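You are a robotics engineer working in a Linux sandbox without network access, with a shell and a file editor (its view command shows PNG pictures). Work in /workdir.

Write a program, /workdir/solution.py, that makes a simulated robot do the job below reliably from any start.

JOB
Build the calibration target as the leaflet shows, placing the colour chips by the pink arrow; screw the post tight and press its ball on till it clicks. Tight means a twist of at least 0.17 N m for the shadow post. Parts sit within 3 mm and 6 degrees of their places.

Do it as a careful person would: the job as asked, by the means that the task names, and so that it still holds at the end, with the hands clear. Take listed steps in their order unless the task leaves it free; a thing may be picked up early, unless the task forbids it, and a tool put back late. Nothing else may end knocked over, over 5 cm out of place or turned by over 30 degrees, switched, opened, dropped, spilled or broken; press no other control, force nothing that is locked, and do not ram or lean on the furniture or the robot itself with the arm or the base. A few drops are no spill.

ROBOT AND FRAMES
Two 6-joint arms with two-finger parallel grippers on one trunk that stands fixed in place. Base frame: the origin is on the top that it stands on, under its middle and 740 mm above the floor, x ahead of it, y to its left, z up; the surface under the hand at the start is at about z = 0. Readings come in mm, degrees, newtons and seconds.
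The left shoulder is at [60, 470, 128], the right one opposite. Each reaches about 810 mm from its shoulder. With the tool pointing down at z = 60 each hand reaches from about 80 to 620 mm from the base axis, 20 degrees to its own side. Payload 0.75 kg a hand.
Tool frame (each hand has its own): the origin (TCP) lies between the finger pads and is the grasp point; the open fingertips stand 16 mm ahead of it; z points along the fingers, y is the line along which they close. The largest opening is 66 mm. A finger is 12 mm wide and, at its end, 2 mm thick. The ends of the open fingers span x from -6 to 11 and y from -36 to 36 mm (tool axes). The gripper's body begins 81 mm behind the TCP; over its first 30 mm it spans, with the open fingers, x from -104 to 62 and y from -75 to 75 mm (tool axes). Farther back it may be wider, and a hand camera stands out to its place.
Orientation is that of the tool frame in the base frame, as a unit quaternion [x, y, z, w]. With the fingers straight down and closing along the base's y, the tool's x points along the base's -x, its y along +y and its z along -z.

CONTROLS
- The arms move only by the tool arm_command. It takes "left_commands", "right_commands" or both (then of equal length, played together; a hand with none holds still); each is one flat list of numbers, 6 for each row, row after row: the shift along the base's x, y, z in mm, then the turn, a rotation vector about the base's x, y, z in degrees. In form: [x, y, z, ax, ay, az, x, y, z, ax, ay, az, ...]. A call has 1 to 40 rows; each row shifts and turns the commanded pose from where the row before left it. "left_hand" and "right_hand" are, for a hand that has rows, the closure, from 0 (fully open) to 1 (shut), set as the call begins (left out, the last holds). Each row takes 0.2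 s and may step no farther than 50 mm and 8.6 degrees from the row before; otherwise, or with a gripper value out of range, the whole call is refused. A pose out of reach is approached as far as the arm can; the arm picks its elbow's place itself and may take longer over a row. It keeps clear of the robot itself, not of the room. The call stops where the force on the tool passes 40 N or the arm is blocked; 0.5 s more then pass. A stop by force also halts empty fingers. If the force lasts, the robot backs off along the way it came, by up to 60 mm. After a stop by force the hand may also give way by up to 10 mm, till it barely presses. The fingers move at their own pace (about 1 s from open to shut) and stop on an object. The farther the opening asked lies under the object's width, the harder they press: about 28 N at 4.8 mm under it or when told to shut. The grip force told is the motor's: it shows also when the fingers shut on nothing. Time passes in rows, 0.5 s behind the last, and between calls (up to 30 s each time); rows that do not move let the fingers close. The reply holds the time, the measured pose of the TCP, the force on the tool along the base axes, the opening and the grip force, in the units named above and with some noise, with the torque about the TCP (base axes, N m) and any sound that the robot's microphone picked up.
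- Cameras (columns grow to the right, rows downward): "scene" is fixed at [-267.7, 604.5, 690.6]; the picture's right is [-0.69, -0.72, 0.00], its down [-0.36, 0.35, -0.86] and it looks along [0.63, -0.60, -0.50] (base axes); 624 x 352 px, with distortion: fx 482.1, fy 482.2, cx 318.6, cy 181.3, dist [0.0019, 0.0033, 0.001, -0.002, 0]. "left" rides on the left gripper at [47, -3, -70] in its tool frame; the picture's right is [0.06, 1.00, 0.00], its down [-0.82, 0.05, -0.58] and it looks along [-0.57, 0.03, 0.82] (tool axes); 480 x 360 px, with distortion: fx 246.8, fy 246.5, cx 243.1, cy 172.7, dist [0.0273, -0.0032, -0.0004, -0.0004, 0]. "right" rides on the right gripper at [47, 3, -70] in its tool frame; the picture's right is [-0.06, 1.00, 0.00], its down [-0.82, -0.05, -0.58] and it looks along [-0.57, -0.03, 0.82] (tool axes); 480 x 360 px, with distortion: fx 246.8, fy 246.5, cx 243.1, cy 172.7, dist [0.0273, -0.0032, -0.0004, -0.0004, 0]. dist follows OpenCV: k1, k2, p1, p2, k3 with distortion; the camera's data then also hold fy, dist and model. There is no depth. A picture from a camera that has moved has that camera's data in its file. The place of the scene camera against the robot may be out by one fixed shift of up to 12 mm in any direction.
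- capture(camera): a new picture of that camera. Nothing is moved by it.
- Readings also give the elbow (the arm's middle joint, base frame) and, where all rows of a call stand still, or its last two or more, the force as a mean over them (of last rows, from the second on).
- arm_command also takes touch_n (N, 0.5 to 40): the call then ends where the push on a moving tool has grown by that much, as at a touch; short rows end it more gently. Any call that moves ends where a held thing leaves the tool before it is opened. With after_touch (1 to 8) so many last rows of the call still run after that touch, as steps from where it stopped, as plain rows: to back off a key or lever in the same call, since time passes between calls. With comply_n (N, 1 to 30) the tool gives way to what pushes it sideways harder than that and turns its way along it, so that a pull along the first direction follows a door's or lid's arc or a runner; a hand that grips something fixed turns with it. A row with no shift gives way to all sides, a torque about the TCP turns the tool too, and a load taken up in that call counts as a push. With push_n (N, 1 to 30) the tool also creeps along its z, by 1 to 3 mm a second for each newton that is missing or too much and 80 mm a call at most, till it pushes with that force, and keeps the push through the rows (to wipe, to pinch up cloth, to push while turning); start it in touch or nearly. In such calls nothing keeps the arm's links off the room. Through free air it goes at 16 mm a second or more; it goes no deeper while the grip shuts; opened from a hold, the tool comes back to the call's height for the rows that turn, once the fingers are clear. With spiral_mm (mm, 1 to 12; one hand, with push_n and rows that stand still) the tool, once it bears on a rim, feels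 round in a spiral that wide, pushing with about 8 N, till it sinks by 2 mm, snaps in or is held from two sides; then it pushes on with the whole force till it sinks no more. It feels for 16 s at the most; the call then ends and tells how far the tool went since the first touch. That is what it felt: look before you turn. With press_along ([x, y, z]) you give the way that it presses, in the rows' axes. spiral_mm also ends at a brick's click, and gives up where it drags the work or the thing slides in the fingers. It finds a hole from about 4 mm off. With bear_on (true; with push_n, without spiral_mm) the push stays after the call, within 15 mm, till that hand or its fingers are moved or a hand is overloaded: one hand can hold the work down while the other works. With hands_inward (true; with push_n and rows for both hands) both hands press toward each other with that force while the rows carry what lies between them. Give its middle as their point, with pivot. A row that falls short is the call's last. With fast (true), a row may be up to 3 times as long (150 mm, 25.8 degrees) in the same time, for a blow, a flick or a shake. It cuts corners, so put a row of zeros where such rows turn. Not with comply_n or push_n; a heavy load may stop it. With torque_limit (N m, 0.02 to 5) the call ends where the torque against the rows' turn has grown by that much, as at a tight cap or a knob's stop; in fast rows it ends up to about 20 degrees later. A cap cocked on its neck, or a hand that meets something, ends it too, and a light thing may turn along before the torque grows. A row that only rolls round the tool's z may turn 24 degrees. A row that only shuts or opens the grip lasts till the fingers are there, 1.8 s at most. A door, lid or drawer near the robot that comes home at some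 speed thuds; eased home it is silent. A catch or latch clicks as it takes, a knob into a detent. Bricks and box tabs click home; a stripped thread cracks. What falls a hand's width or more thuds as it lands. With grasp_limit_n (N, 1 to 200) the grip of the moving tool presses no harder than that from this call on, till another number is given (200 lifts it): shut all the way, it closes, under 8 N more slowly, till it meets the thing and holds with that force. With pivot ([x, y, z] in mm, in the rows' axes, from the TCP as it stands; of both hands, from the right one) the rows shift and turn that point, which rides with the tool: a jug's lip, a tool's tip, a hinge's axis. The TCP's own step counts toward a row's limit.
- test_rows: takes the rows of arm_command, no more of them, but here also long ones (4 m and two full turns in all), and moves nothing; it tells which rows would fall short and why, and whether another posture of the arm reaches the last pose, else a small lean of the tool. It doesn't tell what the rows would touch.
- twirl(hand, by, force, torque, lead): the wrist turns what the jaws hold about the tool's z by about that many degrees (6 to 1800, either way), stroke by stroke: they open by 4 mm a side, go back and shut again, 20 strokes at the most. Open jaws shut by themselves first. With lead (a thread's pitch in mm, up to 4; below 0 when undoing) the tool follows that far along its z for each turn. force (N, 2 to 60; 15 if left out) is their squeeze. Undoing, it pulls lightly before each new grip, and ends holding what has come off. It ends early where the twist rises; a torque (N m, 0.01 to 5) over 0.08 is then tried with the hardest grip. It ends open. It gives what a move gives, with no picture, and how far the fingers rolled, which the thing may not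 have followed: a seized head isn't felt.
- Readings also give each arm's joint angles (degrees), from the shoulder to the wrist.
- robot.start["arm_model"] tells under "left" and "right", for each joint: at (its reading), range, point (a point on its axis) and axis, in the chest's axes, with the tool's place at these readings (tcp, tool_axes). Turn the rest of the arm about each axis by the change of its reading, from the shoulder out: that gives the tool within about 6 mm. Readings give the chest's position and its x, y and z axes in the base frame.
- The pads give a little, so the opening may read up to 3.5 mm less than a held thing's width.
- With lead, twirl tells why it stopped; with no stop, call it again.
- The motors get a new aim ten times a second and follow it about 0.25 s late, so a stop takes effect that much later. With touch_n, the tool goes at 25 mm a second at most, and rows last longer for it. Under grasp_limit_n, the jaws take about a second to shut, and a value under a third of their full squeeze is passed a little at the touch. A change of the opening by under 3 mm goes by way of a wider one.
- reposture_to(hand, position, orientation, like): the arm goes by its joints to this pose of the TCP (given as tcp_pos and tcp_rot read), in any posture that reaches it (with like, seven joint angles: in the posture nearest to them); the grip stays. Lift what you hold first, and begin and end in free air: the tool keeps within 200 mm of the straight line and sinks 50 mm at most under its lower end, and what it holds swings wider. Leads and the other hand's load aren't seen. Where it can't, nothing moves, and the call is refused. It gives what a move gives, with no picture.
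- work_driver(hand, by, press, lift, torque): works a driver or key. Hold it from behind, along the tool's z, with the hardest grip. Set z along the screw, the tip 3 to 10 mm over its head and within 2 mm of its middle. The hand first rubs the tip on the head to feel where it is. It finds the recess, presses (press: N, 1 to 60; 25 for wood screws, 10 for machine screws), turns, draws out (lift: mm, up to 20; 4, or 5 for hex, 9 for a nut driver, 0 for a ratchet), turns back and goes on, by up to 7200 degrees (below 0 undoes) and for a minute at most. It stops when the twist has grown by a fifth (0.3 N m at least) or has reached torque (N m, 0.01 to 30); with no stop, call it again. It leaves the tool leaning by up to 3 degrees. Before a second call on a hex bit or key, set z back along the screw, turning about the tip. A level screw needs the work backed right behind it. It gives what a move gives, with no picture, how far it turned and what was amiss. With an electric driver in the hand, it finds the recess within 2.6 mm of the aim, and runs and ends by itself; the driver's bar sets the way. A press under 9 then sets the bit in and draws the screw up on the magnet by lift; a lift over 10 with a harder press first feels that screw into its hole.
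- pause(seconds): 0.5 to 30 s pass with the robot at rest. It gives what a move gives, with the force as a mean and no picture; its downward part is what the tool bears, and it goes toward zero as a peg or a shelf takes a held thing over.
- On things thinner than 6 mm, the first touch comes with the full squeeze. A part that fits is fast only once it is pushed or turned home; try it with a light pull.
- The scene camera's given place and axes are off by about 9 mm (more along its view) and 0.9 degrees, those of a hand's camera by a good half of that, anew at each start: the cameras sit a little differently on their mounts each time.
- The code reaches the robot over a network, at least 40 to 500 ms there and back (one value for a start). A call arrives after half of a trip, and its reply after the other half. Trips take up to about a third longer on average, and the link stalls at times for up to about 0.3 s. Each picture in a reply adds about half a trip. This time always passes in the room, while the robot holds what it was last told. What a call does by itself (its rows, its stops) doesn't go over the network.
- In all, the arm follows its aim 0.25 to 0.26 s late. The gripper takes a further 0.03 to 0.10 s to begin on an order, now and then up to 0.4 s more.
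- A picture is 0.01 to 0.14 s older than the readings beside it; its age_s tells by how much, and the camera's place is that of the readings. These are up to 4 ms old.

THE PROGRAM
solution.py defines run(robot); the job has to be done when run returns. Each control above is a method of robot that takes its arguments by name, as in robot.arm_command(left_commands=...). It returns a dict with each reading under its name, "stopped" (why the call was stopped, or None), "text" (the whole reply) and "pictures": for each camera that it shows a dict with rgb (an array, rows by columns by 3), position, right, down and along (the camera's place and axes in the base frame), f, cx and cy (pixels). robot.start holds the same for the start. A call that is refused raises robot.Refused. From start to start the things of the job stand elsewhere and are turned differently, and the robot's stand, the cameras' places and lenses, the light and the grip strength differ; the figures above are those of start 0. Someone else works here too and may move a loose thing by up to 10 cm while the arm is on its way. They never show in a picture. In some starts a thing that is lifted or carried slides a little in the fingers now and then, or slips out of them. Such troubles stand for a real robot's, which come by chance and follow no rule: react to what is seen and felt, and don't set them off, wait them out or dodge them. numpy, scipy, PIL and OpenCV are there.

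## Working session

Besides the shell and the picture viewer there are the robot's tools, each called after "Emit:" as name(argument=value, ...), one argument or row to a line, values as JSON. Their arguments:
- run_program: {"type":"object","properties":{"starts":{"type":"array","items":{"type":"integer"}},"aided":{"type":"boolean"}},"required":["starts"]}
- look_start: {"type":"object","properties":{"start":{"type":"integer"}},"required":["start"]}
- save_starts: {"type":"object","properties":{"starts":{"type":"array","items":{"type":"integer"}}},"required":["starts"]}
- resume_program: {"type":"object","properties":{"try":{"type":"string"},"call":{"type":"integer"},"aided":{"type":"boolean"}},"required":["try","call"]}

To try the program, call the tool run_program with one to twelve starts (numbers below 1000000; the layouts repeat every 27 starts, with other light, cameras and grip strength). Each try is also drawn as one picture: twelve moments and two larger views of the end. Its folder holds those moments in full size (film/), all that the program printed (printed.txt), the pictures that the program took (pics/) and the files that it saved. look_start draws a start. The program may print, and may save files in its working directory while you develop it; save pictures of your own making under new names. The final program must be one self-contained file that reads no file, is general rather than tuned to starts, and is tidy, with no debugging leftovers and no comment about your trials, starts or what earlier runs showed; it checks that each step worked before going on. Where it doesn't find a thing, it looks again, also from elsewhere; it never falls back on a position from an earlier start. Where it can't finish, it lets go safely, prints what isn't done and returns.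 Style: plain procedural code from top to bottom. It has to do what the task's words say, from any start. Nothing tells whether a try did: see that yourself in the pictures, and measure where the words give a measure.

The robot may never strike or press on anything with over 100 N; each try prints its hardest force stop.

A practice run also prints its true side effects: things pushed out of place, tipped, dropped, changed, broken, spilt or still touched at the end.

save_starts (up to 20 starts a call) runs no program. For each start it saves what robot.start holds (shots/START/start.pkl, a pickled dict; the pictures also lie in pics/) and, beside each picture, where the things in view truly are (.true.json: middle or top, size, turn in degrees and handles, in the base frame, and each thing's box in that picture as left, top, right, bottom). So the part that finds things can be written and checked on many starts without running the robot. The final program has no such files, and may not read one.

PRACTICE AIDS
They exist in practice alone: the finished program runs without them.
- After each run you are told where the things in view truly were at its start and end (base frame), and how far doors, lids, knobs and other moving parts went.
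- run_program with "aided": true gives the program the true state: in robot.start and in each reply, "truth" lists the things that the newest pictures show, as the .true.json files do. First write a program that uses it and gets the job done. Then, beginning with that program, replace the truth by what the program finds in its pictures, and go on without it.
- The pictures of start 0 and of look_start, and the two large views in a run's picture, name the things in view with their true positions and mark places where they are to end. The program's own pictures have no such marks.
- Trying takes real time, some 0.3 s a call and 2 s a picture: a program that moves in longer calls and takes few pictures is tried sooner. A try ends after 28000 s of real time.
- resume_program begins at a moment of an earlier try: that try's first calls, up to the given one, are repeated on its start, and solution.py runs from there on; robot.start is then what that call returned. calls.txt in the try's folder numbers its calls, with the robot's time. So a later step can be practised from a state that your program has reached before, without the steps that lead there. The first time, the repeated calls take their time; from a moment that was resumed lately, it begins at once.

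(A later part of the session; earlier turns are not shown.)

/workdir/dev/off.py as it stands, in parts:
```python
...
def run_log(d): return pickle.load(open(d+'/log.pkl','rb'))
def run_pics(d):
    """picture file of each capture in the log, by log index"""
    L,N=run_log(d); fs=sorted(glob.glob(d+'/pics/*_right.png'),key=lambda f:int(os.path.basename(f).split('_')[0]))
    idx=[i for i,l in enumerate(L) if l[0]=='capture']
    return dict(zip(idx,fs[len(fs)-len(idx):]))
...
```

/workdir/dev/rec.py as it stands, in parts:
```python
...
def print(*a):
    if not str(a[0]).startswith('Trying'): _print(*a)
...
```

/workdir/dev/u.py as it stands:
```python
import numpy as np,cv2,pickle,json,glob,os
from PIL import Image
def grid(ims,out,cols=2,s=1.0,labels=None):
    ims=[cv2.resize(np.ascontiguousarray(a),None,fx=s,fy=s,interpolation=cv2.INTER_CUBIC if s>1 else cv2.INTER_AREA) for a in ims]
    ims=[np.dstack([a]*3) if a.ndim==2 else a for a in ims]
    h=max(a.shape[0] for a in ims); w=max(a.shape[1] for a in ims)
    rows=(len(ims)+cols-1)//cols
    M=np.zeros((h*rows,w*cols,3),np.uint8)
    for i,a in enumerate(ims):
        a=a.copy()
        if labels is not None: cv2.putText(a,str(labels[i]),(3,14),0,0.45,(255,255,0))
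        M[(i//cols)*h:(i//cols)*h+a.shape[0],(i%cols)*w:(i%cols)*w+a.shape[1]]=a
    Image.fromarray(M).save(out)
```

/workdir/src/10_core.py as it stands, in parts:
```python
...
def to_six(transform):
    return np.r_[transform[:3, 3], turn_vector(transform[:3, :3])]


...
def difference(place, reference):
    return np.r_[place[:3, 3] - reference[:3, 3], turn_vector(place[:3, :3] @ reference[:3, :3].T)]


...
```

View /workdir/dev/a.png

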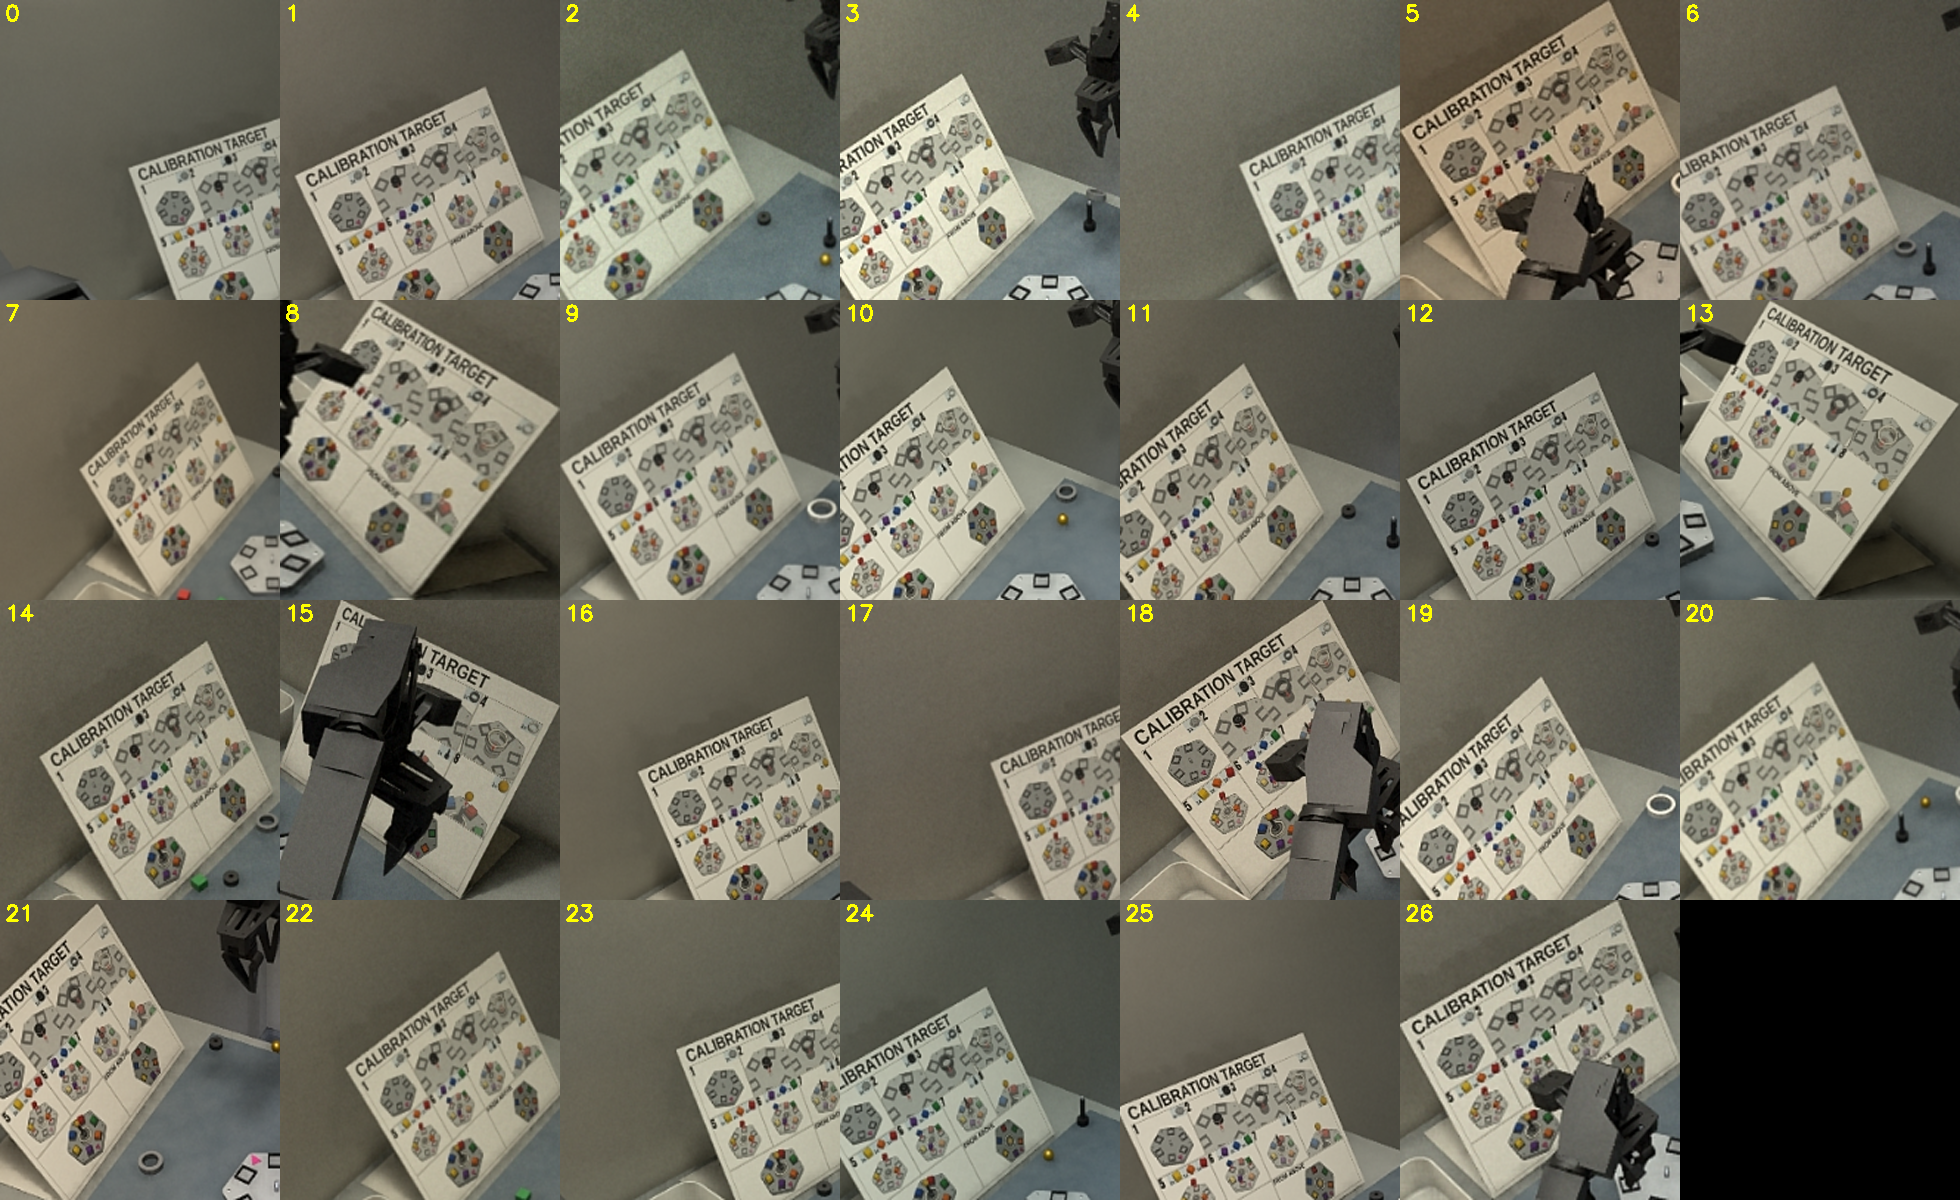

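```bash
cd /workdir; ls runs | tr '\n' ' '; for d in runs/00[1-4]*; do echo $d $(ls $d/pics | grep -c png); done; ls pics | head -30; head -40 dev/exp1.py
```

```text
003_start13 004_start0 005_start10 005_start3 005_start4 005_start7 006_start12 006_start13 006_start14 006_start18 006_start22 006_start5 007_start13 007_start5 008_start13 009_start4 010_start4 011_start25 012_start25 013_start25 014_start17 015_start25 016_start25 017_start25 018_start25 019_start25 020_start25 021_start25 022_start25 023_start25 024_start25 025_start25 026_start25 027_start25 028_start0 028_start20 029_start20 030_start27 030_start28 030_start29 030_start31 030_start33 030_start35 030_start36 030_start39 030_start41 030_start42 030_start48 030_start49 031_start28 032_start28 033_start28 033_start36 033_start39 033_start57 033_start59 033_start64 033_start65 033_start67 033_start70 033_start73 033_start77 033_start78 runs/003_start13 3
runs/004_start0 14

def run(robot):
    w=new_world(robot)
    truth={t['name']:t for t in robot.start['truth']}
    park_left_arm(w)
    views=survey(w)
    w['finger_mount']=w['mount']=mount_from_fingers(w,views)
    print('mount',to_six(w['mount']))
    print('plate',find_plate(w,[locate_view(w,v) for v in views]),to_six(w['plate']))
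    print('cal',calibrate(w),'off',w['offsets'],'mount',to_six(w['mount']),'level',to_six(w['level']),'plate',to_six(w['plate']),truth['target plate'])
    print('calls',len(robot.log))
    for name,t in truth.items():
        if not any(k in name for k in ('ring','chip','post')): continue
        c=np.array(t['centre']); out=c[:2]-[60,-470]; b=np.degrees(np.arctan2(out[1],out[0])); r=norm(out)
        sets=[(b,0,0,190),(b+70,0,0,160),(b-60,0,0,170)] if 230<r<540 else [(b,22,0,190),(b,28,15,170)] if r>=540 else [(b+150,5,0,190),(b+100,0,0,170)]
        n=0
        for yaw,pitch,roll,d in sets:
            T=aimed_at(w,c,d+(50 if name=='shadow post' else 0),yaw,pitch,roll,27)
            if reach(w,T[None])[1][0]<2 or n==2: continue
            if T[0,3]>470 and abs(yaw)<60 and pitch<10: continue
            travel(w,T); e=to_six(inv(T)@true_tool(w)); n+=1
            if name.startswith(('red','blue','black')):
                s=[e]
                for k in range(2): glide(w,T); s.append(to_six(inv(T)@true_tool(w)))
                print(name,[ (round(norm(x[:3]),1),round(norm(x[3:]),1)) for x in s])
            look(w); robot.log[-1][2]['note']=name
```

```bash
cd /workdir; python3 - <<'E'
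import glob,cv2,numpy as np
fs=sorted(glob.glob('runs/004_start0/pics/*.png'))+sorted(glob.glob('runs/003_start13/pics/*.png'))
T=[]
for f in fs:
    im=cv2.resize(cv2.imread(f),(320,240)); cv2.putText(im,f[5:8]+f[-14:-4],(3,15),0,0.5,(0,255,255),1); T.append(im)
while len(T)%6: T.append(T[0]*0)
cv2.imwrite('dev/a.png',np.vstack([np.hstack(T[i:i+6]) for i in range(0,len(T),6)]))
E
```

```text
(no output)
```

View /workdir/dev/a.png

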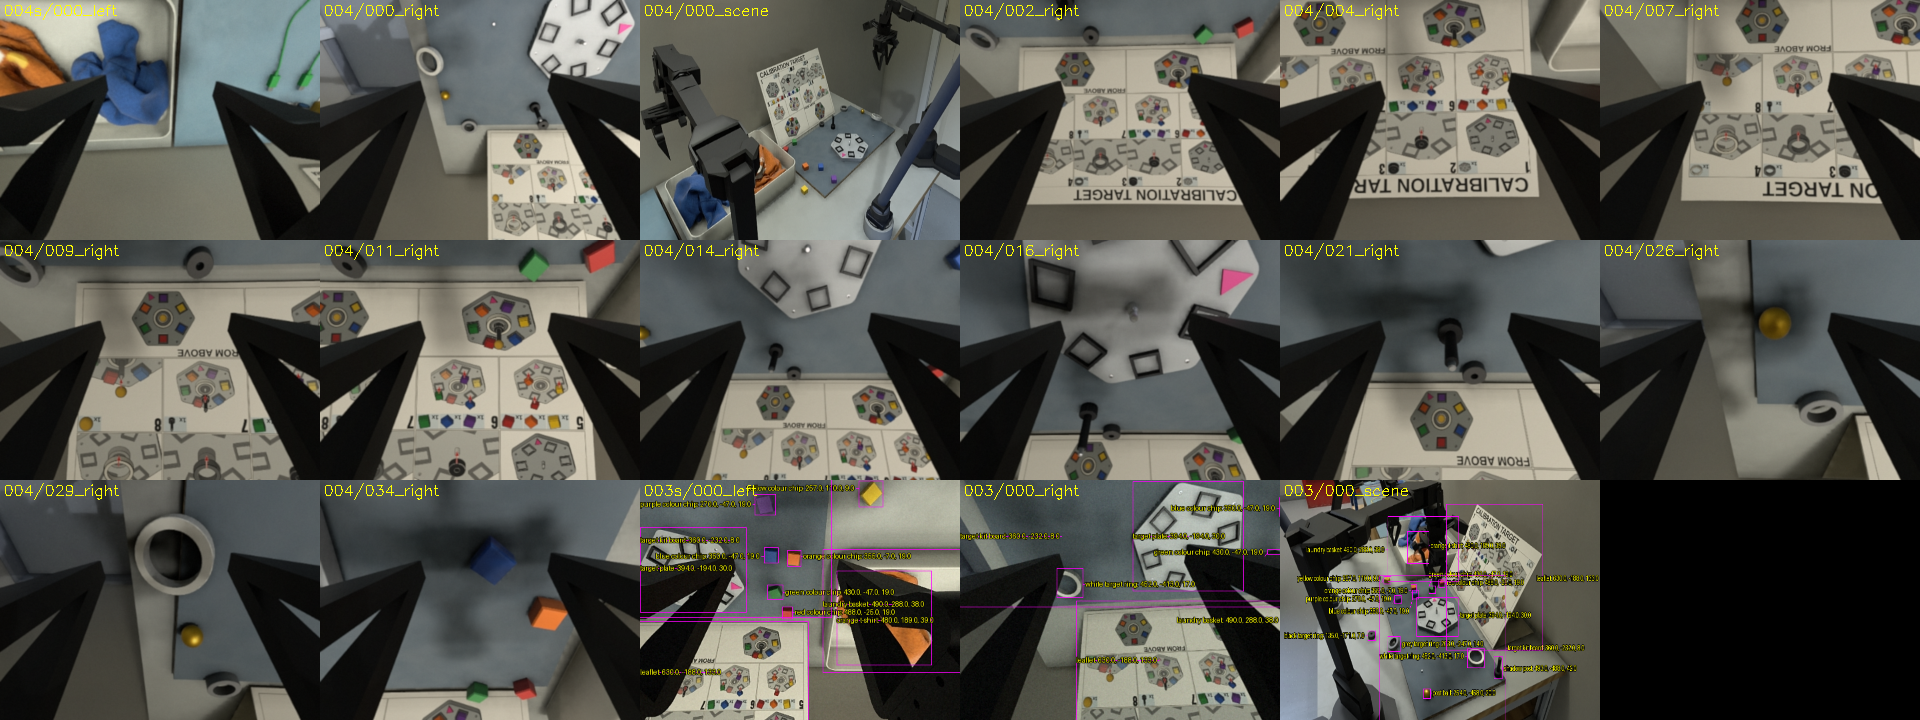

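```bash
cd /workdir; python3 - <<'E'
import glob,cv2,numpy as np
a=cv2.imread('runs/004_start0/pics/021_right.png')[210:340,170:310]
b=cv2.imread('runs/004_start0/pics/011_right.png')[50:290,130:400]
fs=sorted(glob.glob('runs/033_start57/pics/*right.png')); c=cv2.imread(fs[-2])
r=lambda x: cv2.resize(x,None,fx=600/x.shape[0],fy=600/x.shape[0],interpolation=cv2.INTER_CUBIC)[:600]
cv2.imwrite('dev/a.png',np.hstack([r(cv2.rotate(a,cv2.ROTATE_180)),r(cv2.rotate(b,cv2.ROTATE_180)),r(c[:300,90:390])]))
E
```

```text
(no output)
```

View /workdir/dev/a.png

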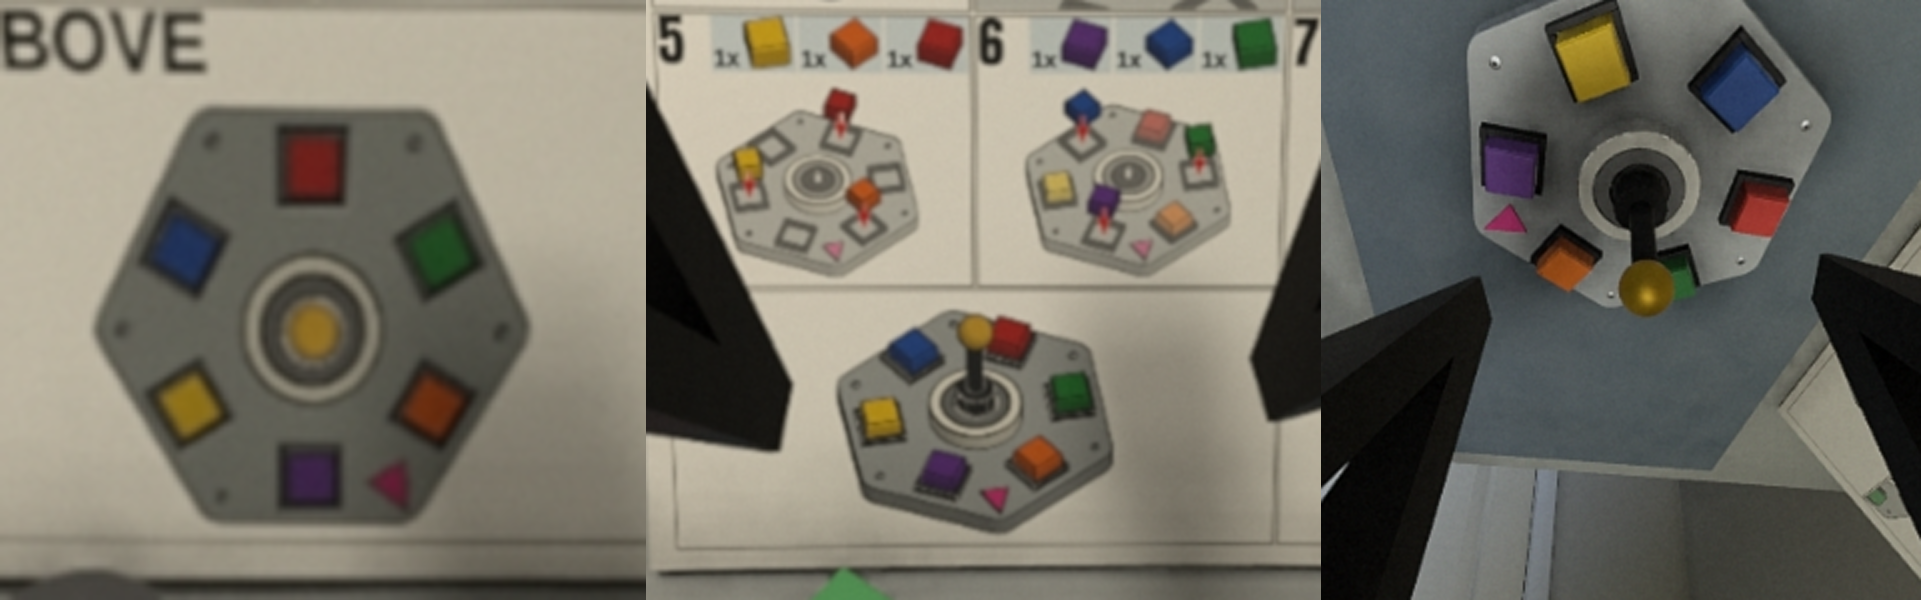

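```bash
cd /workdir/dev; cat > stats.py <<'E'
"""stats.py RUN: near misses in a batch"""
from off import *
f=lambda x: np.round(x,1)
for d in sorted(glob.glob('/workdir/runs/'+sys.argv[1]+'_*')):
    try: L,N=run_log(d)
    except Exception as e: print(d,e); continue
    print('==',d[-12:])
    ar=[n for i,k,n in N if k=='arrive']
    print(' arrive max miss (attempt>0)',f(max([norm(n['miss']) for n in ar if n['attempt']],default=0)),'first',f(max(norm(n['miss']) for n in ar)),'n',len(ar),'n6',sum(n['attempt']==6 for n in ar),
      '| max force',round(max(norm(o['right_force']) for _,_,o in L if 'right_force' in o)),
      '| min verify',round(min([n['share'] for i,k,n in N if k=='verify'],default=0),2),'min locate',round(min(n['share'] for i,k,n in N if k=='locate'),2),
      'min grip',round(min(max(n['share'],n['better']) for i,k,n in N if k=='grip'),2),'min plate',round(min(n['share'] for i,k,n in N if k=='plate'),2),
      'lineups',sum(k=='line_up' for i,k,n in N),'strokes',sum(k=='knob' for i,k,n in N))
    for i,k,n in N:
        if k=='grip':
            g=n['slid'] if n['better']>n['share']+0.05 else n['grip']; x=difference(g,n['before'])
            if n['name']=='ball': x[3:]=0
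            if norm(x[:3])>2.5 or norm(x[3:])>6: print('  ',i,'grip',n['name'],f(x),round(n['share'],2),round(n['better'],2))
        if k=='locate' and n['place'] is not None and (n['share']<0.55 or norm(n['place'][:3,3]-n['known'][:3,3])>6): print('  ',i,'locate',n['name'],round(n['share'],2),f(n['place'][:3,3]-n['known'][:3,3]))
        if k=='look_for': print('  ',i,'look_for',n['name'],round(n['share'],2),None if n['place'] is None else f(n['place'][:3,3]-n['known'][:3,3]))
        if k=='verify' and (n['share']<0.5 or norm(n['error'][:2])>2 or abs(n['error'][2])>2 or norm(n['error'][3:])>4): print('  ',i,'verify',n['name'],round(n['share'],2),f(n['error']))
        if k=='descended' and (n['miss'][2]<-2.5 or norm(n['miss'][:2])>2.5): print('  ',i,'descended',n['name'],f(n['miss']))
        if k=='plate':
            x=to_six(inv(n['before'])@n['plate'])
            if norm(x[:2])>3 or abs(x[5])>2: print('  ',i,'plate',round(n['share'],2),f(x))
E
python3 stats.py 033
```

```text
== /033_start28
 arrive max miss (attempt>0) 5.0 first 5.0 n 59 n6 0 | max force 13 | min verify 0.51 min locate 0.53 min grip 0.67 min plate 0.75 lineups 14 strokes 5
   145 grip red chip [ 1.  -0.3 -1.7  0.1 10.3 -0.3] 0.55 0.67
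   148 grip red chip [ -0.9   0.3   1.9   0.  -10.4   0.5] 0.59 0.93
   187 grip purple chip [-0.4  0.1  0.6 -0.   8.7  0.1] 0.64 0.69
   238 locate post 0.53 [-0.  -0.1 -0.2]
   255 verify post 0.62 [ 0.1  0.2  2.6 -0.1  0.2 -0. ]
== /033_start36
 arrive max miss (attempt>0) 2.9 first 3.8 n 57 n6 0 | max force 12 | min verify 0.51 min locate 0.53 min grip 0.61 min plate 0.74 lineups 14 strokes 5
   161 grip red chip [  0.1  -0.   -2.4  -0.2 -10.9   0.4] 0.56 0.61
   186 locate purple chip 0.53 [ 0.9  0.5 -0.6]
   269 verify post 0.62 [ 0.3 -0.   2.7 -0.1  0.5 -0. ]
== /033_start39
 arrive max miss (attempt>0) 3.6 first 4.7 n 71 n6 1 | max force 12 | min verify 0.34 min locate 0.38 min grip 0.5 min plate 0.59 lineups 14 strokes 5
   92 locate yellow chip 0.51 [-0.6 -0.4  0.6]
   166 locate red chip 0.53 [ 0.2 -1.2 -0.3]
   258 locate post 0.38 [-2.  -2.1 -0. ]
   262 look_for post 0.37 [ 15.6 153.4 -15.9]
   313 verify post 0.59 [-0.7  0.5  2.4 -0.3 -0.6 -0. ]
   484 verify orange chip 0.34 [ 0.5 -1.2  0.5  0.4 -0.1 -0.3]
   484 verify post 0.45 [-0.2  0.1 -0.3  0.2 -1.2  0. ]
== /033_start57
 arrive max miss (attempt>0) 2.7 first 5.7 n 108 n6 3 | max force 11 | min verify 0.54 min locate 0.59 min grip 0.65 min plate 0.61 lineups 20 strokes 5
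   306 verify post 0.63 [ 0.6 -0.1  2.3  0.2  0.4  0. ]
== /033_start59
 arrive max miss (attempt>0) 2.4 first 5.7 n 84 n6 1 | max force 11 | min verify 0.46 min locate 0.48 min grip 0.57 min plate 0.66 lineups 18 strokes 6
   98 locate yellow chip 0.51 [ 1.4  0.4 -5.4]
   127 locate orange chip 0.51 [-0.8 -0.5  1.2]
   136 grip orange chip [-0.5 -0.3  1.4 -0.2  7.6  0.1] 0.48 0.64
   147 locate red chip 0.48 [-0.5 -0.3  1. ]
   166 locate purple chip 0.55 [-0.4 -0.4  1.3]
   226 locate green chip 0.53 [-0.4 -0.4  0.5]
   278 verify post 0.62 [ 0.6 -0.4  2.4  0.4  0.6  0. ]
   413 verify purple chip 0.48 [-0.7  0.3 -0.1 -1.  -0.2 -1.1]
   413 verify blue chip 0.46 [ 0.   0.3 -0.1 -0.1  0.1 -0. ]
   413 verify post 0.47 [ 0.2  0.4 -0.4  0.2  1.2  0. ]
== /033_start64
 arrive max miss (attempt>0) 2.5 first 5.6 n 59 n6 1 | max force 9 | min verify 0.53 min locate 0.58 min grip 0.62 min plate 0.69 lineups 11 strokes 5
   267 verify post 0.66 [-0.6 -0.5  4.3  0.7 -0.4  0. ]
== /033_start65
 arrive max miss (attempt>0) 3.3 first 5.6 n 110 n6 3 | max force 11 | min verify 0.35 min locate 0.51 min grip 0.6 min plate 0.65 lineups 22 strokes 5
   127 descended yellow chip [ 1.7  0.6 -3.2]
   149 locate orange chip 0.54 [-1.9 -0.5 -0.4]
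   216 verify red chip 0.49 [-0.5  0.4 -0.1  0.1 -0.  -0.4]
   274 locate green chip 0.51 [-1.5 -2.9  2.5]
   451 verify blue chip 0.48 [-0.   0.4 -0.1 -0.1  0.  -0. ]
   451 verify post 0.44 [ 0.2  0.4 -0.2  0.7 -0.1  0. ]
   451 verify post 0.43 [-0.5 -0.2 -0.2  1.2 -0.8  0. ]
   451 verify post 0.38 [ 0.1 -0.7 -0.5  0.1 -0.4 -0. ]
   452 verify post 0.39 [ 0.  -0.9 -0.7  0.6  0.4 -0. ]
   454 verify post 0.35 [ 0.  -0.7 -0.7  0.5 -0.6 -0. ]
   456 verify post 0.48 [ 0.4 -0.4 -0.4  0.6  1.5 -0. ]
== /033_start67
 arrive max miss (attempt>0) 2.6 first 7.9 n 76 n6 0 | max force 17 | min verify 0.25 min locate 0.71 min grip 0.66 min plate 0.64 lineups 22 strokes 5
   243 grip green chip [ 1.5 -0.6 -2.  -0.1  2.9 -0.3] 0.52 0.71
   280 verify post 0.62 [-0.2  0.   2.4 -0.1 -0.2  0. ]
   404 verify purple chip 0.25 [-0.7  0.1 -0.6  0.1 -0.  -0.1]
   404 verify post 0.48 [-0.4 -0.2 -0.   0.9  2.2 -0. ]
== /033_start70
 arrive max miss (attempt>0) 3.2 first 4.9 n 107 n6 0 | max force 11 | min verify 0.46 min locate 0.56 min grip 0.51 min plate 0.66 lineups 18 strokes 5
   145 grip orange chip [-4.2  0.1  0.6  0.7  8.4 -1.6] 0.39 0.57
   220 grip purple chip [-0.2 -0.4  0.2 -0.2  8.2  0.5] 0.58 0.69
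   311 verify post 0.63 [ 0.5 -0.2  2.4  0.2  0.5  0. ]
   434 verify post 0.46 [ 0.2 -0.4 -0.2 -0.2  1.1  0. ]
== /033_start73
 arrive max miss (attempt>0) 3.3 first 3.4 n 65 n6 0 | max force 15 | min verify 0.49 min locate 0.57 min grip 0.51 min plate 0.69 lineups 20 strokes 5
   141 grip red chip [-3.6 -0.5  1.9 -0.3  0.1  0.5] 0.38 0.51
   200 grip blue chip [-0.6 -0.3  1.5 -0.1  8.8  0.3] 0.58 0.69
   205 grip blue chip [ 0.2 -0.1  0.  -0.4 -8.7  0.2] 0.71 0.87
   267 verify post 0.62 [ 0.4 -0.1  2.3  0.1  0.6  0. ]
   369 grip ball [-1.2 -0.1  2.5  0.   0.   0. ] 0.68 0.89
   407 verify post 0.49 [ 0.2  0.3 -0.2 -0.7  0.5 -0. ]
== /033_start77
 arrive max miss (attempt>0) 2.7 first 4.9 n 83 n6 2 | max force 9 | min verify 0.54 min locate 0.61 min grip 0.63 min plate 0.68 lineups 15 strokes 5
   112 descended yellow chip [-2.1  1.4  1.4]
   136 grip orange chip [-0.   0.2  0.5 -0.3  7.9  0.1] 0.58 0.66
   220 descended green chip [ 0.1  0.  -2.7]
   267 verify post 0.64 [-0.  -0.3  2.8  0.3 -0.  -0. ]
== /033_start78
 arrive max miss (attempt>0) 2.3 first 4.7 n 71 n6 0 | max force 11 | min verify 0.49 min locate 0.02 min grip 0.6 min plate 0.73 lineups 14 strokes 5
   176 grip red chip [-1.2  0.   0.6  0.2  7.2 -0.3] 0.48 0.79
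   178 grip red chip [-0.6  0.  -1.6 -0.  -9.9  0.1] 0.55 0.61
   254 locate green chip 0.02 [-12.6   7.6   0.7]
   258 look_for green chip 0.69 [-56.7  38.2  -0.7]
   298 verify post 0.58 [ 0.4 -0.2  2.6 -0.   0.2  0. ]
   418 verify post 0.49 [ 0.   0.4 -0.2  0.4 -0.7  0. ]
```

```bash
cd /workdir/dev; for s in 28 77 65; do python3 show.py 033_start$s wring stroke knob | tail -12 | cut -c1-420; done; grep -h "been moved\|slipped\|not where" ../runs/0*/printed.txt | sort | uniq -c
```

```text
293 stroke  {'angle': 101.0, 'twist': 0.12, 'off': array([-1.3 , -0.05,  3.05]), 'stopped': None}
294 stroke  {'angle': 150.0, 'twist': 0.08, 'off': array([-1.18,  0.1 ,  3.05]), 'stopped': None}
301 knob  {'off': array([-0.53,  0.24,  0.56])}
303 stroke  {'angle': -144.0, 'twist': 0.09, 'off': array([-0.91,  0.11,  0.65]), 'stopped': None}
304 stroke  {'angle': -95.0, 'twist': 0.12, 'off': array([-0.8 ,  0.28,  1.05]), 'stopped': None}
305 stroke  {'angle': -46.0, 'twist': 0.11, 'off': array([-0.62,  0.32,  1.04]), 'stopped': None}
306 stroke  {'angle': 3.0, 'twist': 0.08, 'off': array([-0.21,  0.17,  1.13]), 'stopped': None}
307 stroke  {'angle': 52.0, 'twist': 0.04, 'off': array([-0.2 , -0.31,  1.13]), 'stopped': None}
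308 stroke  {'angle': 101.0, 'twist': 0.12, 'off': array([-0.45, -0.42,  1.34]), 'stopped': None}
309 stroke  {'angle': 150.0, 'twist': 0.39, 'off': array([ 4.13, -0.5 ,  1.49]), 'stopped': None}
326 knob  {'off': array([ 0.74,  0.3 , -0.55])}
336 wring  {'friction': 0.08, 'twists': array([0.07, 0.11, 0.1 , 0.19, 0.22, 0.27, 0.27, 0.3 , 0.36]), 'reached': 0.3, 'off': array([ 0.13, -0.08, -0.77])}
303 stroke  {'angle': 52.0, 'twist': 0.03, 'off': array([0.69, 0.35, 0.25]), 'stopped': None}
304 stroke  {'angle': 101.0, 'twist': 0.05, 'off': array([0.97, 0.01, 0.25]), 'stopped': None}
305 stroke  {'angle': 150.0, 'twist': 0.03, 'off': array([ 0.91, -0.32,  0.25]), 'stopped': None}
308 knob  {'off': array([-0.65,  0.31, -0.28])}
310 stroke  {'angle': -144.0, 'twist': 0.06, 'off': array([-0.88, -0.62, -0.54]), 'stopped': None}
311 stroke  {'angle': -95.0, 'twist': 0.03, 'off': array([-1.3 , -0.26, -0.43]), 'stopped': None}
312 stroke  {'angle': -46.0, 'twist': 0.05, 'off': array([-1.24,  0.19, -0.23]), 'stopped': None}
313 stroke  {'angle': 3.0, 'twist': 0.06, 'off': array([-0.98,  0.59, -0.42]), 'stopped': None}
314 stroke  {'angle': 52.0, 'twist': 0.02, 'off': array([-0.41,  0.3 , -0.21]), 'stopped': None}
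315 stroke  {'angle': 101.0, 'twist': 0.36, 'off': array([ 0.5 ,  0.31, -0.23]), 'stopped': None}
333 knob  {'off': array([ 0.36, -0.55,  1.11])}
358 wring  {'friction': 0.07, 'twists': array([0.05, 0.06, 0.07, 0.11, 0.15, 0.13, 0.16, 0.18, 0.18, 0.19, 0.21, 0.23, 0.26, 0.23, 0.22, 0.26, 0.22, 0.26, 0.24, 0.27, 0.24, 0.25, 0.21, 0.06]), 'reached': 0.25, 'off': array([ 3.04, -0.02,  0.98])}
362 stroke  {'angle': 52.0, 'twist': 0.02, 'off': array([-1.06,  0.84,  1.06]), 'stopped': None}
363 stroke  {'angle': 101.0, 'twist': 0.06, 'off': array([-0.27,  0.85,  0.97]), 'stopped': None}
364 stroke  {'angle': 150.0, 'twist': 0.04, 'off': array([0.13, 0.32, 1.15]), 'stopped': None}
368 knob  {'off': array([-0.01,  0.02, -1.1 ])}
370 stroke  {'angle': -144.0, 'twist': 0.09, 'off': array([-0.1 , -0.27, -0.38]), 'stopped': None}
371 stroke  {'angle': -95.0, 'twist': 0.1, 'off': array([-0.44, -0.2 , -0.3 ]), 'stopped': None}
372 stroke  {'angle': -46.0, 'twist': 0.07, 'off': array([-0.51,  0.06, -0.12]), 'stopped': None}
373 stroke  {'angle': 3.0, 'twist': 0.03, 'off': array([-0.38,  0.36,  0.04]), 'stopped': None}
374 stroke  {'angle': 52.0, 'twist': 0.06, 'off': array([-0.08,  0.51,  0.2 ]), 'stopped': None}
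375 stroke  {'angle': 101.0, 'twist': -0.0, 'off': array([0.21, 0.2 , 0.29]), 'stopped': 'stopped in row 8 (right hand): the torque grew by the amount asked; the commanded pose is now the measured one'}
391 knob  {'off': array([-0.38,  1.04,  0.02])}
410 wring  {'friction': 0.06, 'twists': array([0.14, 0.13, 0.12, 0.11, 0.09, 0.03, 0.05, 0.08, 0.02, 0.1 , 0.13, 0.14, 0.19, 0.26, 0.26, 0.25, 0.29, 0.3 ]), 'reached': 0.27, 'off': array([ 0.66,  1.01, -0.02])}
      1 152 the red chip has been moved
      1 242 the plate was not where it had been
      1 250 the green chip has been moved
      1 341 the ball has been moved
      1 365 the plate was not where it had been
      1 37 the black ring has been moved
      1 4 MISHAP the black ring has been moved
```

```bash
cd /workdir/dev; cat off.py; cat v1.py; cat exp20.py; cat ed.py
```

```text
import sys,glob,json,pickle,os,re
sys.path.insert(0,'/workdir/dev')
from u import grid as montage
from PIL import Image
for _f in sorted(glob.glob('/workdir/src/[0-8]*.py')): exec(compile(open(_f).read(),_f,'exec'))
np.set_printoptions(precision=2,suppress=True,linewidth=200,legacy='1.25')
def note(*a,**k): pass
def load_pic(f):
    p=json.load(open(f[:-4]+'.json')); p['rgb']=np.array(Image.open(f).convert('RGB')); return p
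class Fake:
    def __init__(s,start): s.start=start; s.pic=None
    def capture(s,camera): return {'pictures':{'right':s.pic}}
def truth_of(s):
    T={}
    for f in glob.glob(f'/workdir/shots/{s%27}/pics/*.true.json'):
        for t in json.load(open(f))['things']: T[t['name']]=t
    return T
def world006(d):
    s=int(d.split('start')[-1]); start=pickle.load(open(f'/workdir/shots/{s}/start.pkl','rb'))
    r=Fake(start); w=new_world(r); views=[]
    for f in sorted(glob.glob(d+'/pics/*_right.png'))[1:]:
        r.pic=load_pic(f)
        tool=reported_camera(r.pic)@inv(w['nominal_mount']); w['joints']=reach(dict(w,offsets=np.zeros(6),level=np.eye(4)),tool[None])[0][0]
        v=look(w); v['rgb']=r.pic['rgb']; v['name']=os.path.basename(f)[:3]; views.append(v)
    w['finger_mount']=w['mount']=mount_from_fingers(w,views[:6])
    find_plate(w,[locate_view(w,v) for v in views[:6]])
    S=[]
    for v in views[6:14]:
        place,_=plate_in_view(locate_view(w,v),w['plate'])
        if place is not None:
            S.append((v['joints'],inv(v['camera'])@nearest_sixth(place,w['plate']))); solve_calibration(w,S)
    views=[locate_view(w,v) for v in views]
    w['plate']=turn_to_arrow(views[6:14],w['plate'])
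    px=[project(v,apply(w['plate'],32*circle(12))) for v in views[6:14]]
    w['white']=np.median(np.vstack([sample(v['colour'],a[is_free(v['free'],a)]) for v,a in zip(views[6:14],px)]),axis=0)
    T=truth_of(s); c=np.array(T['target plate']['centre'],float)
    return w,views,T
def draw(view,place,outline,img=None,s=4,half=40,centre=None):
    rows=outline(apply(inv(place),view['camera'][:3,3])); px=project(view,apply(place,rows[:,:3]))
    c=np.round(project(view,place[:3,3] if centre is None else centre)).astype(int)
    im=np.pad(view['rgb'] if img is None else img,((200,200),(200,200),(0,0)))
    c=np.clip(c,-100,[560,440])
    crop=cv2.resize(im[c[1]-half+200:c[1]+half+200,c[0]-half+200:c[0]+half+200],None,fx=s,fy=s,interpolation=cv2.INTER_CUBIC)
    for p,ok in zip(px,is_free(view['free'],px)):
        q=((p-c+half+0.5)*s-0.5); cv2.circle(crop,(int(round(q[0])),int(round(q[1]))),1,(255,0,0) if ok else (0,0,255),-1)
    return crop

TN={'black ring':'black target ring','grey ring':'grey target ring','white ring':'white target ring','post':'shadow post','ball':'post ball',**{n:n.replace(' chip',' colour chip') for n in CHIP_POCKETS}}

def run_log(d): return pickle.load(open(d+'/log.pkl','rb'))
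def run_pics(d):
    """picture file of each capture in the log, by log index"""
    L,N=run_log(d); fs=sorted(glob.glob(d+'/pics/*_right.png'),key=lambda f:int(os.path.basename(f).split('_')[0]))
    idx=[i for i,l in enumerate(L) if l[0]=='capture']
    return dict(zip(idx,fs[len(fs)-len(idx):]))
def view_of(w,f,joints,gap):
    w=dict(w,robot=Fake(None),joints=joints,gap=gap); w['robot'].pic=load_pic(f)
    v=look(w); v['rgb']=w['robot'].pic['rgb']; v['name']=os.path.basename(f).split('_')[0]; return v
import sys; sys.path.insert(0,'dev')
from u import *
d=sys.argv[1]; fs=sorted(glob.glob(d+'/pics/*_right.png'))
a,b=int(sys.argv[2]),int(sys.argv[3]); fs=fs[a:b]
grid([np.array(Image.open(f).convert('RGB')) for f in fs],'dev/a.png',int(sys.argv[4]) if len(sys.argv)>4 else 4,float(sys.argv[5]) if len(sys.argv)>5 else 1.0,[os.path.basename(f)[:3] for f in fs])
def run(robot):
    w=load_world(robot,'030_start28/w_ready.pkl'); out=[]
    here=forward(w['arm'],w['joints']); sh=w['arm']['points'][0]*[1,1,0]
    def test(tools):
        P=[here]+list(tools); rows=[difference(b,a) for a,b in zip(P[:-1],P[1:])]
        return robot.test_rows(right_commands=np.ravel(rows).tolist())
    first=True
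    for bearing in (0,):
      for yaw in (0,45,90,135):
        for lean in (-30,-15,0,15,30):
          for z in (20,):
            R=turn([0,0,bearing])@turn([0,-lean,0])@hand_down(yaw)
            rs=np.arange(250,95,-5)
            tools=[pose(R,sh+turn([0,0,bearing])@[260,0,150])]+[pose(R,sh+turn([0,0,bearing])@[r,0,z]) for r in rs]
            r=test(tools); out.append((bearing,yaw,lean,z,rs,r['text']))
            if first: print({k:v for k,v in r.items() if k!='text'}); print(r['text'][:900]); first=False
    _pk.dump(out,open('map.pkl','wb'))
def sub(p,old,new,count=1):
    p='/workdir/src/'+p; s=open(p).read(); assert old in s,(p,old); open(p,'w').write(s.replace(old,new,count))
def between(p,a,b,new):
    p='/workdir/src/'+p; s=open(p).read(); i=s.index(a); j=s.index(b,i) if b else len(s); open(p,'w').write(s[:i]+new+s[j:])
```

```bash
cd /workdir/dev; cat > shares.py <<'E'
from off import *
import collections
S=collections.defaultdict(list)
for d in sum((sorted(glob.glob('/workdir/runs/'+a+'_*')) for a in sys.argv[1:]),[]):
    try: L,N=run_log(d)
    except Exception: continue
    for i,k,n in N:
        nm=n.get('name',''); nm=nm if 'ring' in nm else nm.split(' ')[-1]
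        t=f"{d[-11:].split('t')[-1]}:{i}"
        if k in('locate','verify','pregrasp','look_for'): S[k,nm].append((n['share'],t))
        if k=='pregrasp': S['here',nm].append((float(n['here']),t))
        if k=='grip': S[k,nm].append((max(n['share'],n['better']),t))
        if k=='plate': S[k,''].append((n['share'],t)); S['platecount',''].append((n['count'],t))
for k in sorted(S):
    v=sorted(S[k]); print(k,len(v),'median',round(v[len(v)//2][0],2),' '.join(f'{a:.2f}({t})' for a,t in v[:6]))
E
python3 shares.py 028 030 033
```

```text
('grip', 'ball') 92 median 0.92 0.71(39:682) 0.73(39:680) 0.77(39:659) 0.80(73:390) 0.81(36:373) 0.82(35:436)
('grip', 'black ring') 58 median 0.76 0.65(29:45) 0.67(73:45) 0.70(67:44) 0.71(33:44) 0.71(70:59) 0.71(70:46)
('grip', 'chip') 469 median 0.76 0.50(39:234) 0.51(73:141) 0.51(70:266) 0.53(29:125) 0.55(39:232) 0.55(49:192)
('grip', 'grey ring') 58 median 0.74 0.60(27:74) 0.64(59:64) 0.68(39:80) 0.68(59:69) 0.68(59:67) 0.69(39:77)
('grip', 'post') 57 median 0.74 0.63(29:259) 0.65(77:249) 0.66(29:262) 0.67(35:298) 0.67(41:233) 0.68(59:272)
('grip', 'white ring') 55 median 0.73 0.55(39:96) 0.58(27:93) 0.60(59:85) 0.60(65:109) 0.60(39:82) 0.61(29:89)
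('here', 'ball') 52 median 0.86 0.30(28:341) 0.61(39:561) 0.64(39:651) 0.64(29:345) 0.68(39:441) 0.69(59:389)
('here', 'black ring') 31 median 0.8 0.13(39:37) 0.69(70:39) 0.70(59:38) 0.71(70:37) 0.72(27:37) 0.74(41:37)
('here', 'chip') 196 median 0.74 0.04(78:250) 0.07(29:152) 0.50(65:151) 0.52(49:150) 0.52(39:226) 0.54(78:168)
('here', 'grey ring') 27 median 0.82 0.67(65:63) 0.68(29:57) 0.70(35:57) 0.73(77:55) 0.74(67:57) 0.75(42:65)
('here', 'post') 26 median 0.66 0.57(29:252) 0.60(41:226) 0.61(35:284) 0.61(27:298) 0.61(65:303) 0.62(73:251)
('here', 'white ring') 25 median 0.93 0.82(48:75) 0.84(39:89) 0.86(39:76) 0.87(27:86) 0.89(77:76) 0.91(20:77)
('locate', 'ball') 56 median 0.74 0.05(39:490) 0.05(39:579) 0.05(39:549) 0.07(28:349) 0.10(39:608) 0.12(39:520)
('locate', 'black ring') 30 median 0.77 0.05(39:41) 0.60(35:36) 0.61(59:36) 0.66(49:36) 0.68(65:35) 0.69(29:36)
('locate', 'chip') 191 median 0.65 0.02(78:254) 0.20(29:156) 0.48(59:147) 0.50(41:113) 0.50(39:164) 0.51(59:98)
('locate', 'grey ring') 38 median 0.77 0.60(59:56) 0.64(35:55) 0.68(31:54) 0.72(41:57) 0.73(65:59) 0.74(70:67)
('locate', 'post') 26 median 0.73 0.38(39:258) 0.53(28:238) 0.57(70:284) 0.63(28:256) 0.67(29:250) 0.67(65:301)
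('locate', 'white ring') 25 median 0.85 0.83(39:87) 0.83(59:76) 0.83(36:73) 0.84(36:76) 0.84(39:74) 0.84(27:84)
('look_for', 'ball') 8 median 0.7 0.64(39:612) 0.65(39:494) 0.68(39:583) 0.69(39:524) 0.70(39:643) 0.72(39:553)
('look_for', 'black ring') 1 median 0.78 0.78(39:45)
('look_for', 'chip') 2 median 0.69 0.63(29:160) 0.69(78:258)
('look_for', 'post') 1 median 0.37 0.37(39:262)
('plate', '') 1154 median 0.82 0.07(35:357) 0.53(48:235) 0.56(48:248) 0.58(41:248) 0.59(39:197) 0.60(41:255)
('platecount', '') 1154 median 62.89 4.43(35:357) 15.87(48:235) 16.90(48:248) 20.52(67:247) 20.78(70:277) 21.14(70:270)
('pregrasp', 'ball') 52 median 0.76 0.54(65:421) 0.60(29:345) 0.63(39:651) 0.63(39:472) 0.64(28:341) 0.64(39:671)
('pregrasp', 'black ring') 31 median 0.76 0.44(39:37) 0.57(70:37) 0.58(70:39) 0.60(59:38) 0.66(35:38) 0.69(27:37)
('pregrasp', 'chip') 196 median 0.68 0.35(78:250) 0.35(29:152) 0.50(65:151) 0.51(59:149) 0.53(39:226) 0.54(65:276)
('pregrasp', 'grey ring') 27 median 0.76 0.61(65:63) 0.64(35:57) 0.65(59:58) 0.65(29:57) 0.68(31:56) 0.69(77:55)
('pregrasp', 'post') 26 median 0.68 0.61(70:286) 0.61(39:263) 0.61(29:252) 0.64(65:303) 0.64(59:256) 0.64(28:240)
('pregrasp', 'white ring') 25 median 0.86 0.77(39:89) 0.77(36:75) 0.79(65:103) 0.81(39:76) 0.81(27:86) 0.82(28:83)
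('verify', 'ball') 46 median 0.89 0.71(29:368) 0.72(59:413) 0.74(70:434) 0.77(27:416) 0.78(65:445) 0.79(65:456)
('verify', 'black ring') 43 median 0.65 0.00(0:35) 0.00(20:35) 0.00(27:35) 0.00(28:37) 0.00(31:36) 0.00(33:35)
('verify', 'chip') 399 median 0.59 0.00(20:124) 0.00(20:150) 0.00(20:165) 0.00(20:210) 0.00(20:228) 0.00(20:95)
('verify', 'grey ring') 51 median 0.38 0.00(0:55) 0.00(0:59) 0.00(0:63) 0.00(0:67) 0.00(0:71) 0.00(0:75)
('verify', 'post') 92 median 0.59 0.00(20:249) 0.00(27:296) 0.00(28:256) 0.00(29:250) 0.00(31:289) 0.00(35:282)
('verify', 'white ring') 62 median 0.83 0.00(20:75) 0.00(27:84) 0.00(28:81) 0.00(31:95) 0.00(33:77) 0.00(35:74)
```

```bash
cd /workdir/dev; python3 show.py 033_start39 post | head -20; cat > pic.py <<'E'
"""pic.py RUN i j k ...: pictures by log index"""
from off import *
d=glob.glob('/workdir/runs/'+sys.argv[1]+'*')[0]; P=run_pics(d); ks=[]
for a in sys.argv[2:]:
    if '-' in a: lo,hi=map(int,a.split('-')); ks+=[k for k in P if lo<=k<=hi]
    else: ks.append(max(k for k in P if k<=int(a)))
montage([np.array(Image.open(P[k]).convert('RGB')) for k in ks],'/workdir/dev/a.png',min(4,len(ks)),1.0,[str(k) for k in ks])
E
python3 pic.py 033_start39 256-285
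```

```text
258 locate post 0.38 (array([ 229.6, -459. ,   41.4]), 3, array([-2. , -2.1, -0. ]))
262 look_for post 0.37 (array([ 247.2, -303.5,   25.6]), 83, array([ 15.6, 153.4, -15.9]))
296 locate post 0.69 (array([ 231.1, -456.8,   41.9]), 0, array([-0.1, -0.1,  0.4]))
298 pregrasp post 0.66 0.64 (array([ 0.1, -0.1,  0.1]), 0) pitch 0.0 gap 40.0
300 descended post {'miss': array([-0.4 ,  0.12,  0.72])}
301 closed post {'gap': 23.6}
304 grip post 0.73 [-0.4 -0.2 -0.4 -0.   0.5 -0. ] | 0.72 [-0.3 -0.2 -0.5  0.   0.5  0. ] at [ -1.2  -0.2 -13. ]
307 grip post 0.74 [-0.   0.   0.  -0.1  0.1  0. ] | 0.74 [-0.   0.   0.  -0.1  0.1  0. ] at [ -1.2  -0.1 -12.9]
307 line_up post {'miss': array([0.07, 0.13]), 'height': 12.19}
308 sunk post {'to': 8, 'at': array([0.28, 0.02, 8.24]), 'force': array([0.5, 0.1, 2. ])}
309 sunk post {'to': 4, 'at': array([-0.04, -0.16,  4.45]), 'force': array([0.3, 0.7, 2.2])}
313 verify post {'share': 0.59, 'error': array([-0.72,  0.53,  2.35, -0.29, -0.64, -0.  ])}
410 verify post {'share': 0.6, 'error': array([-0.35,  0.52, -0.63, -0.53, -0.15,  0.  ])}
484 verify post {'share': 0.45, 'error': array([-0.17,  0.08, -0.25,  0.2 , -1.18,  0.  ])}
```

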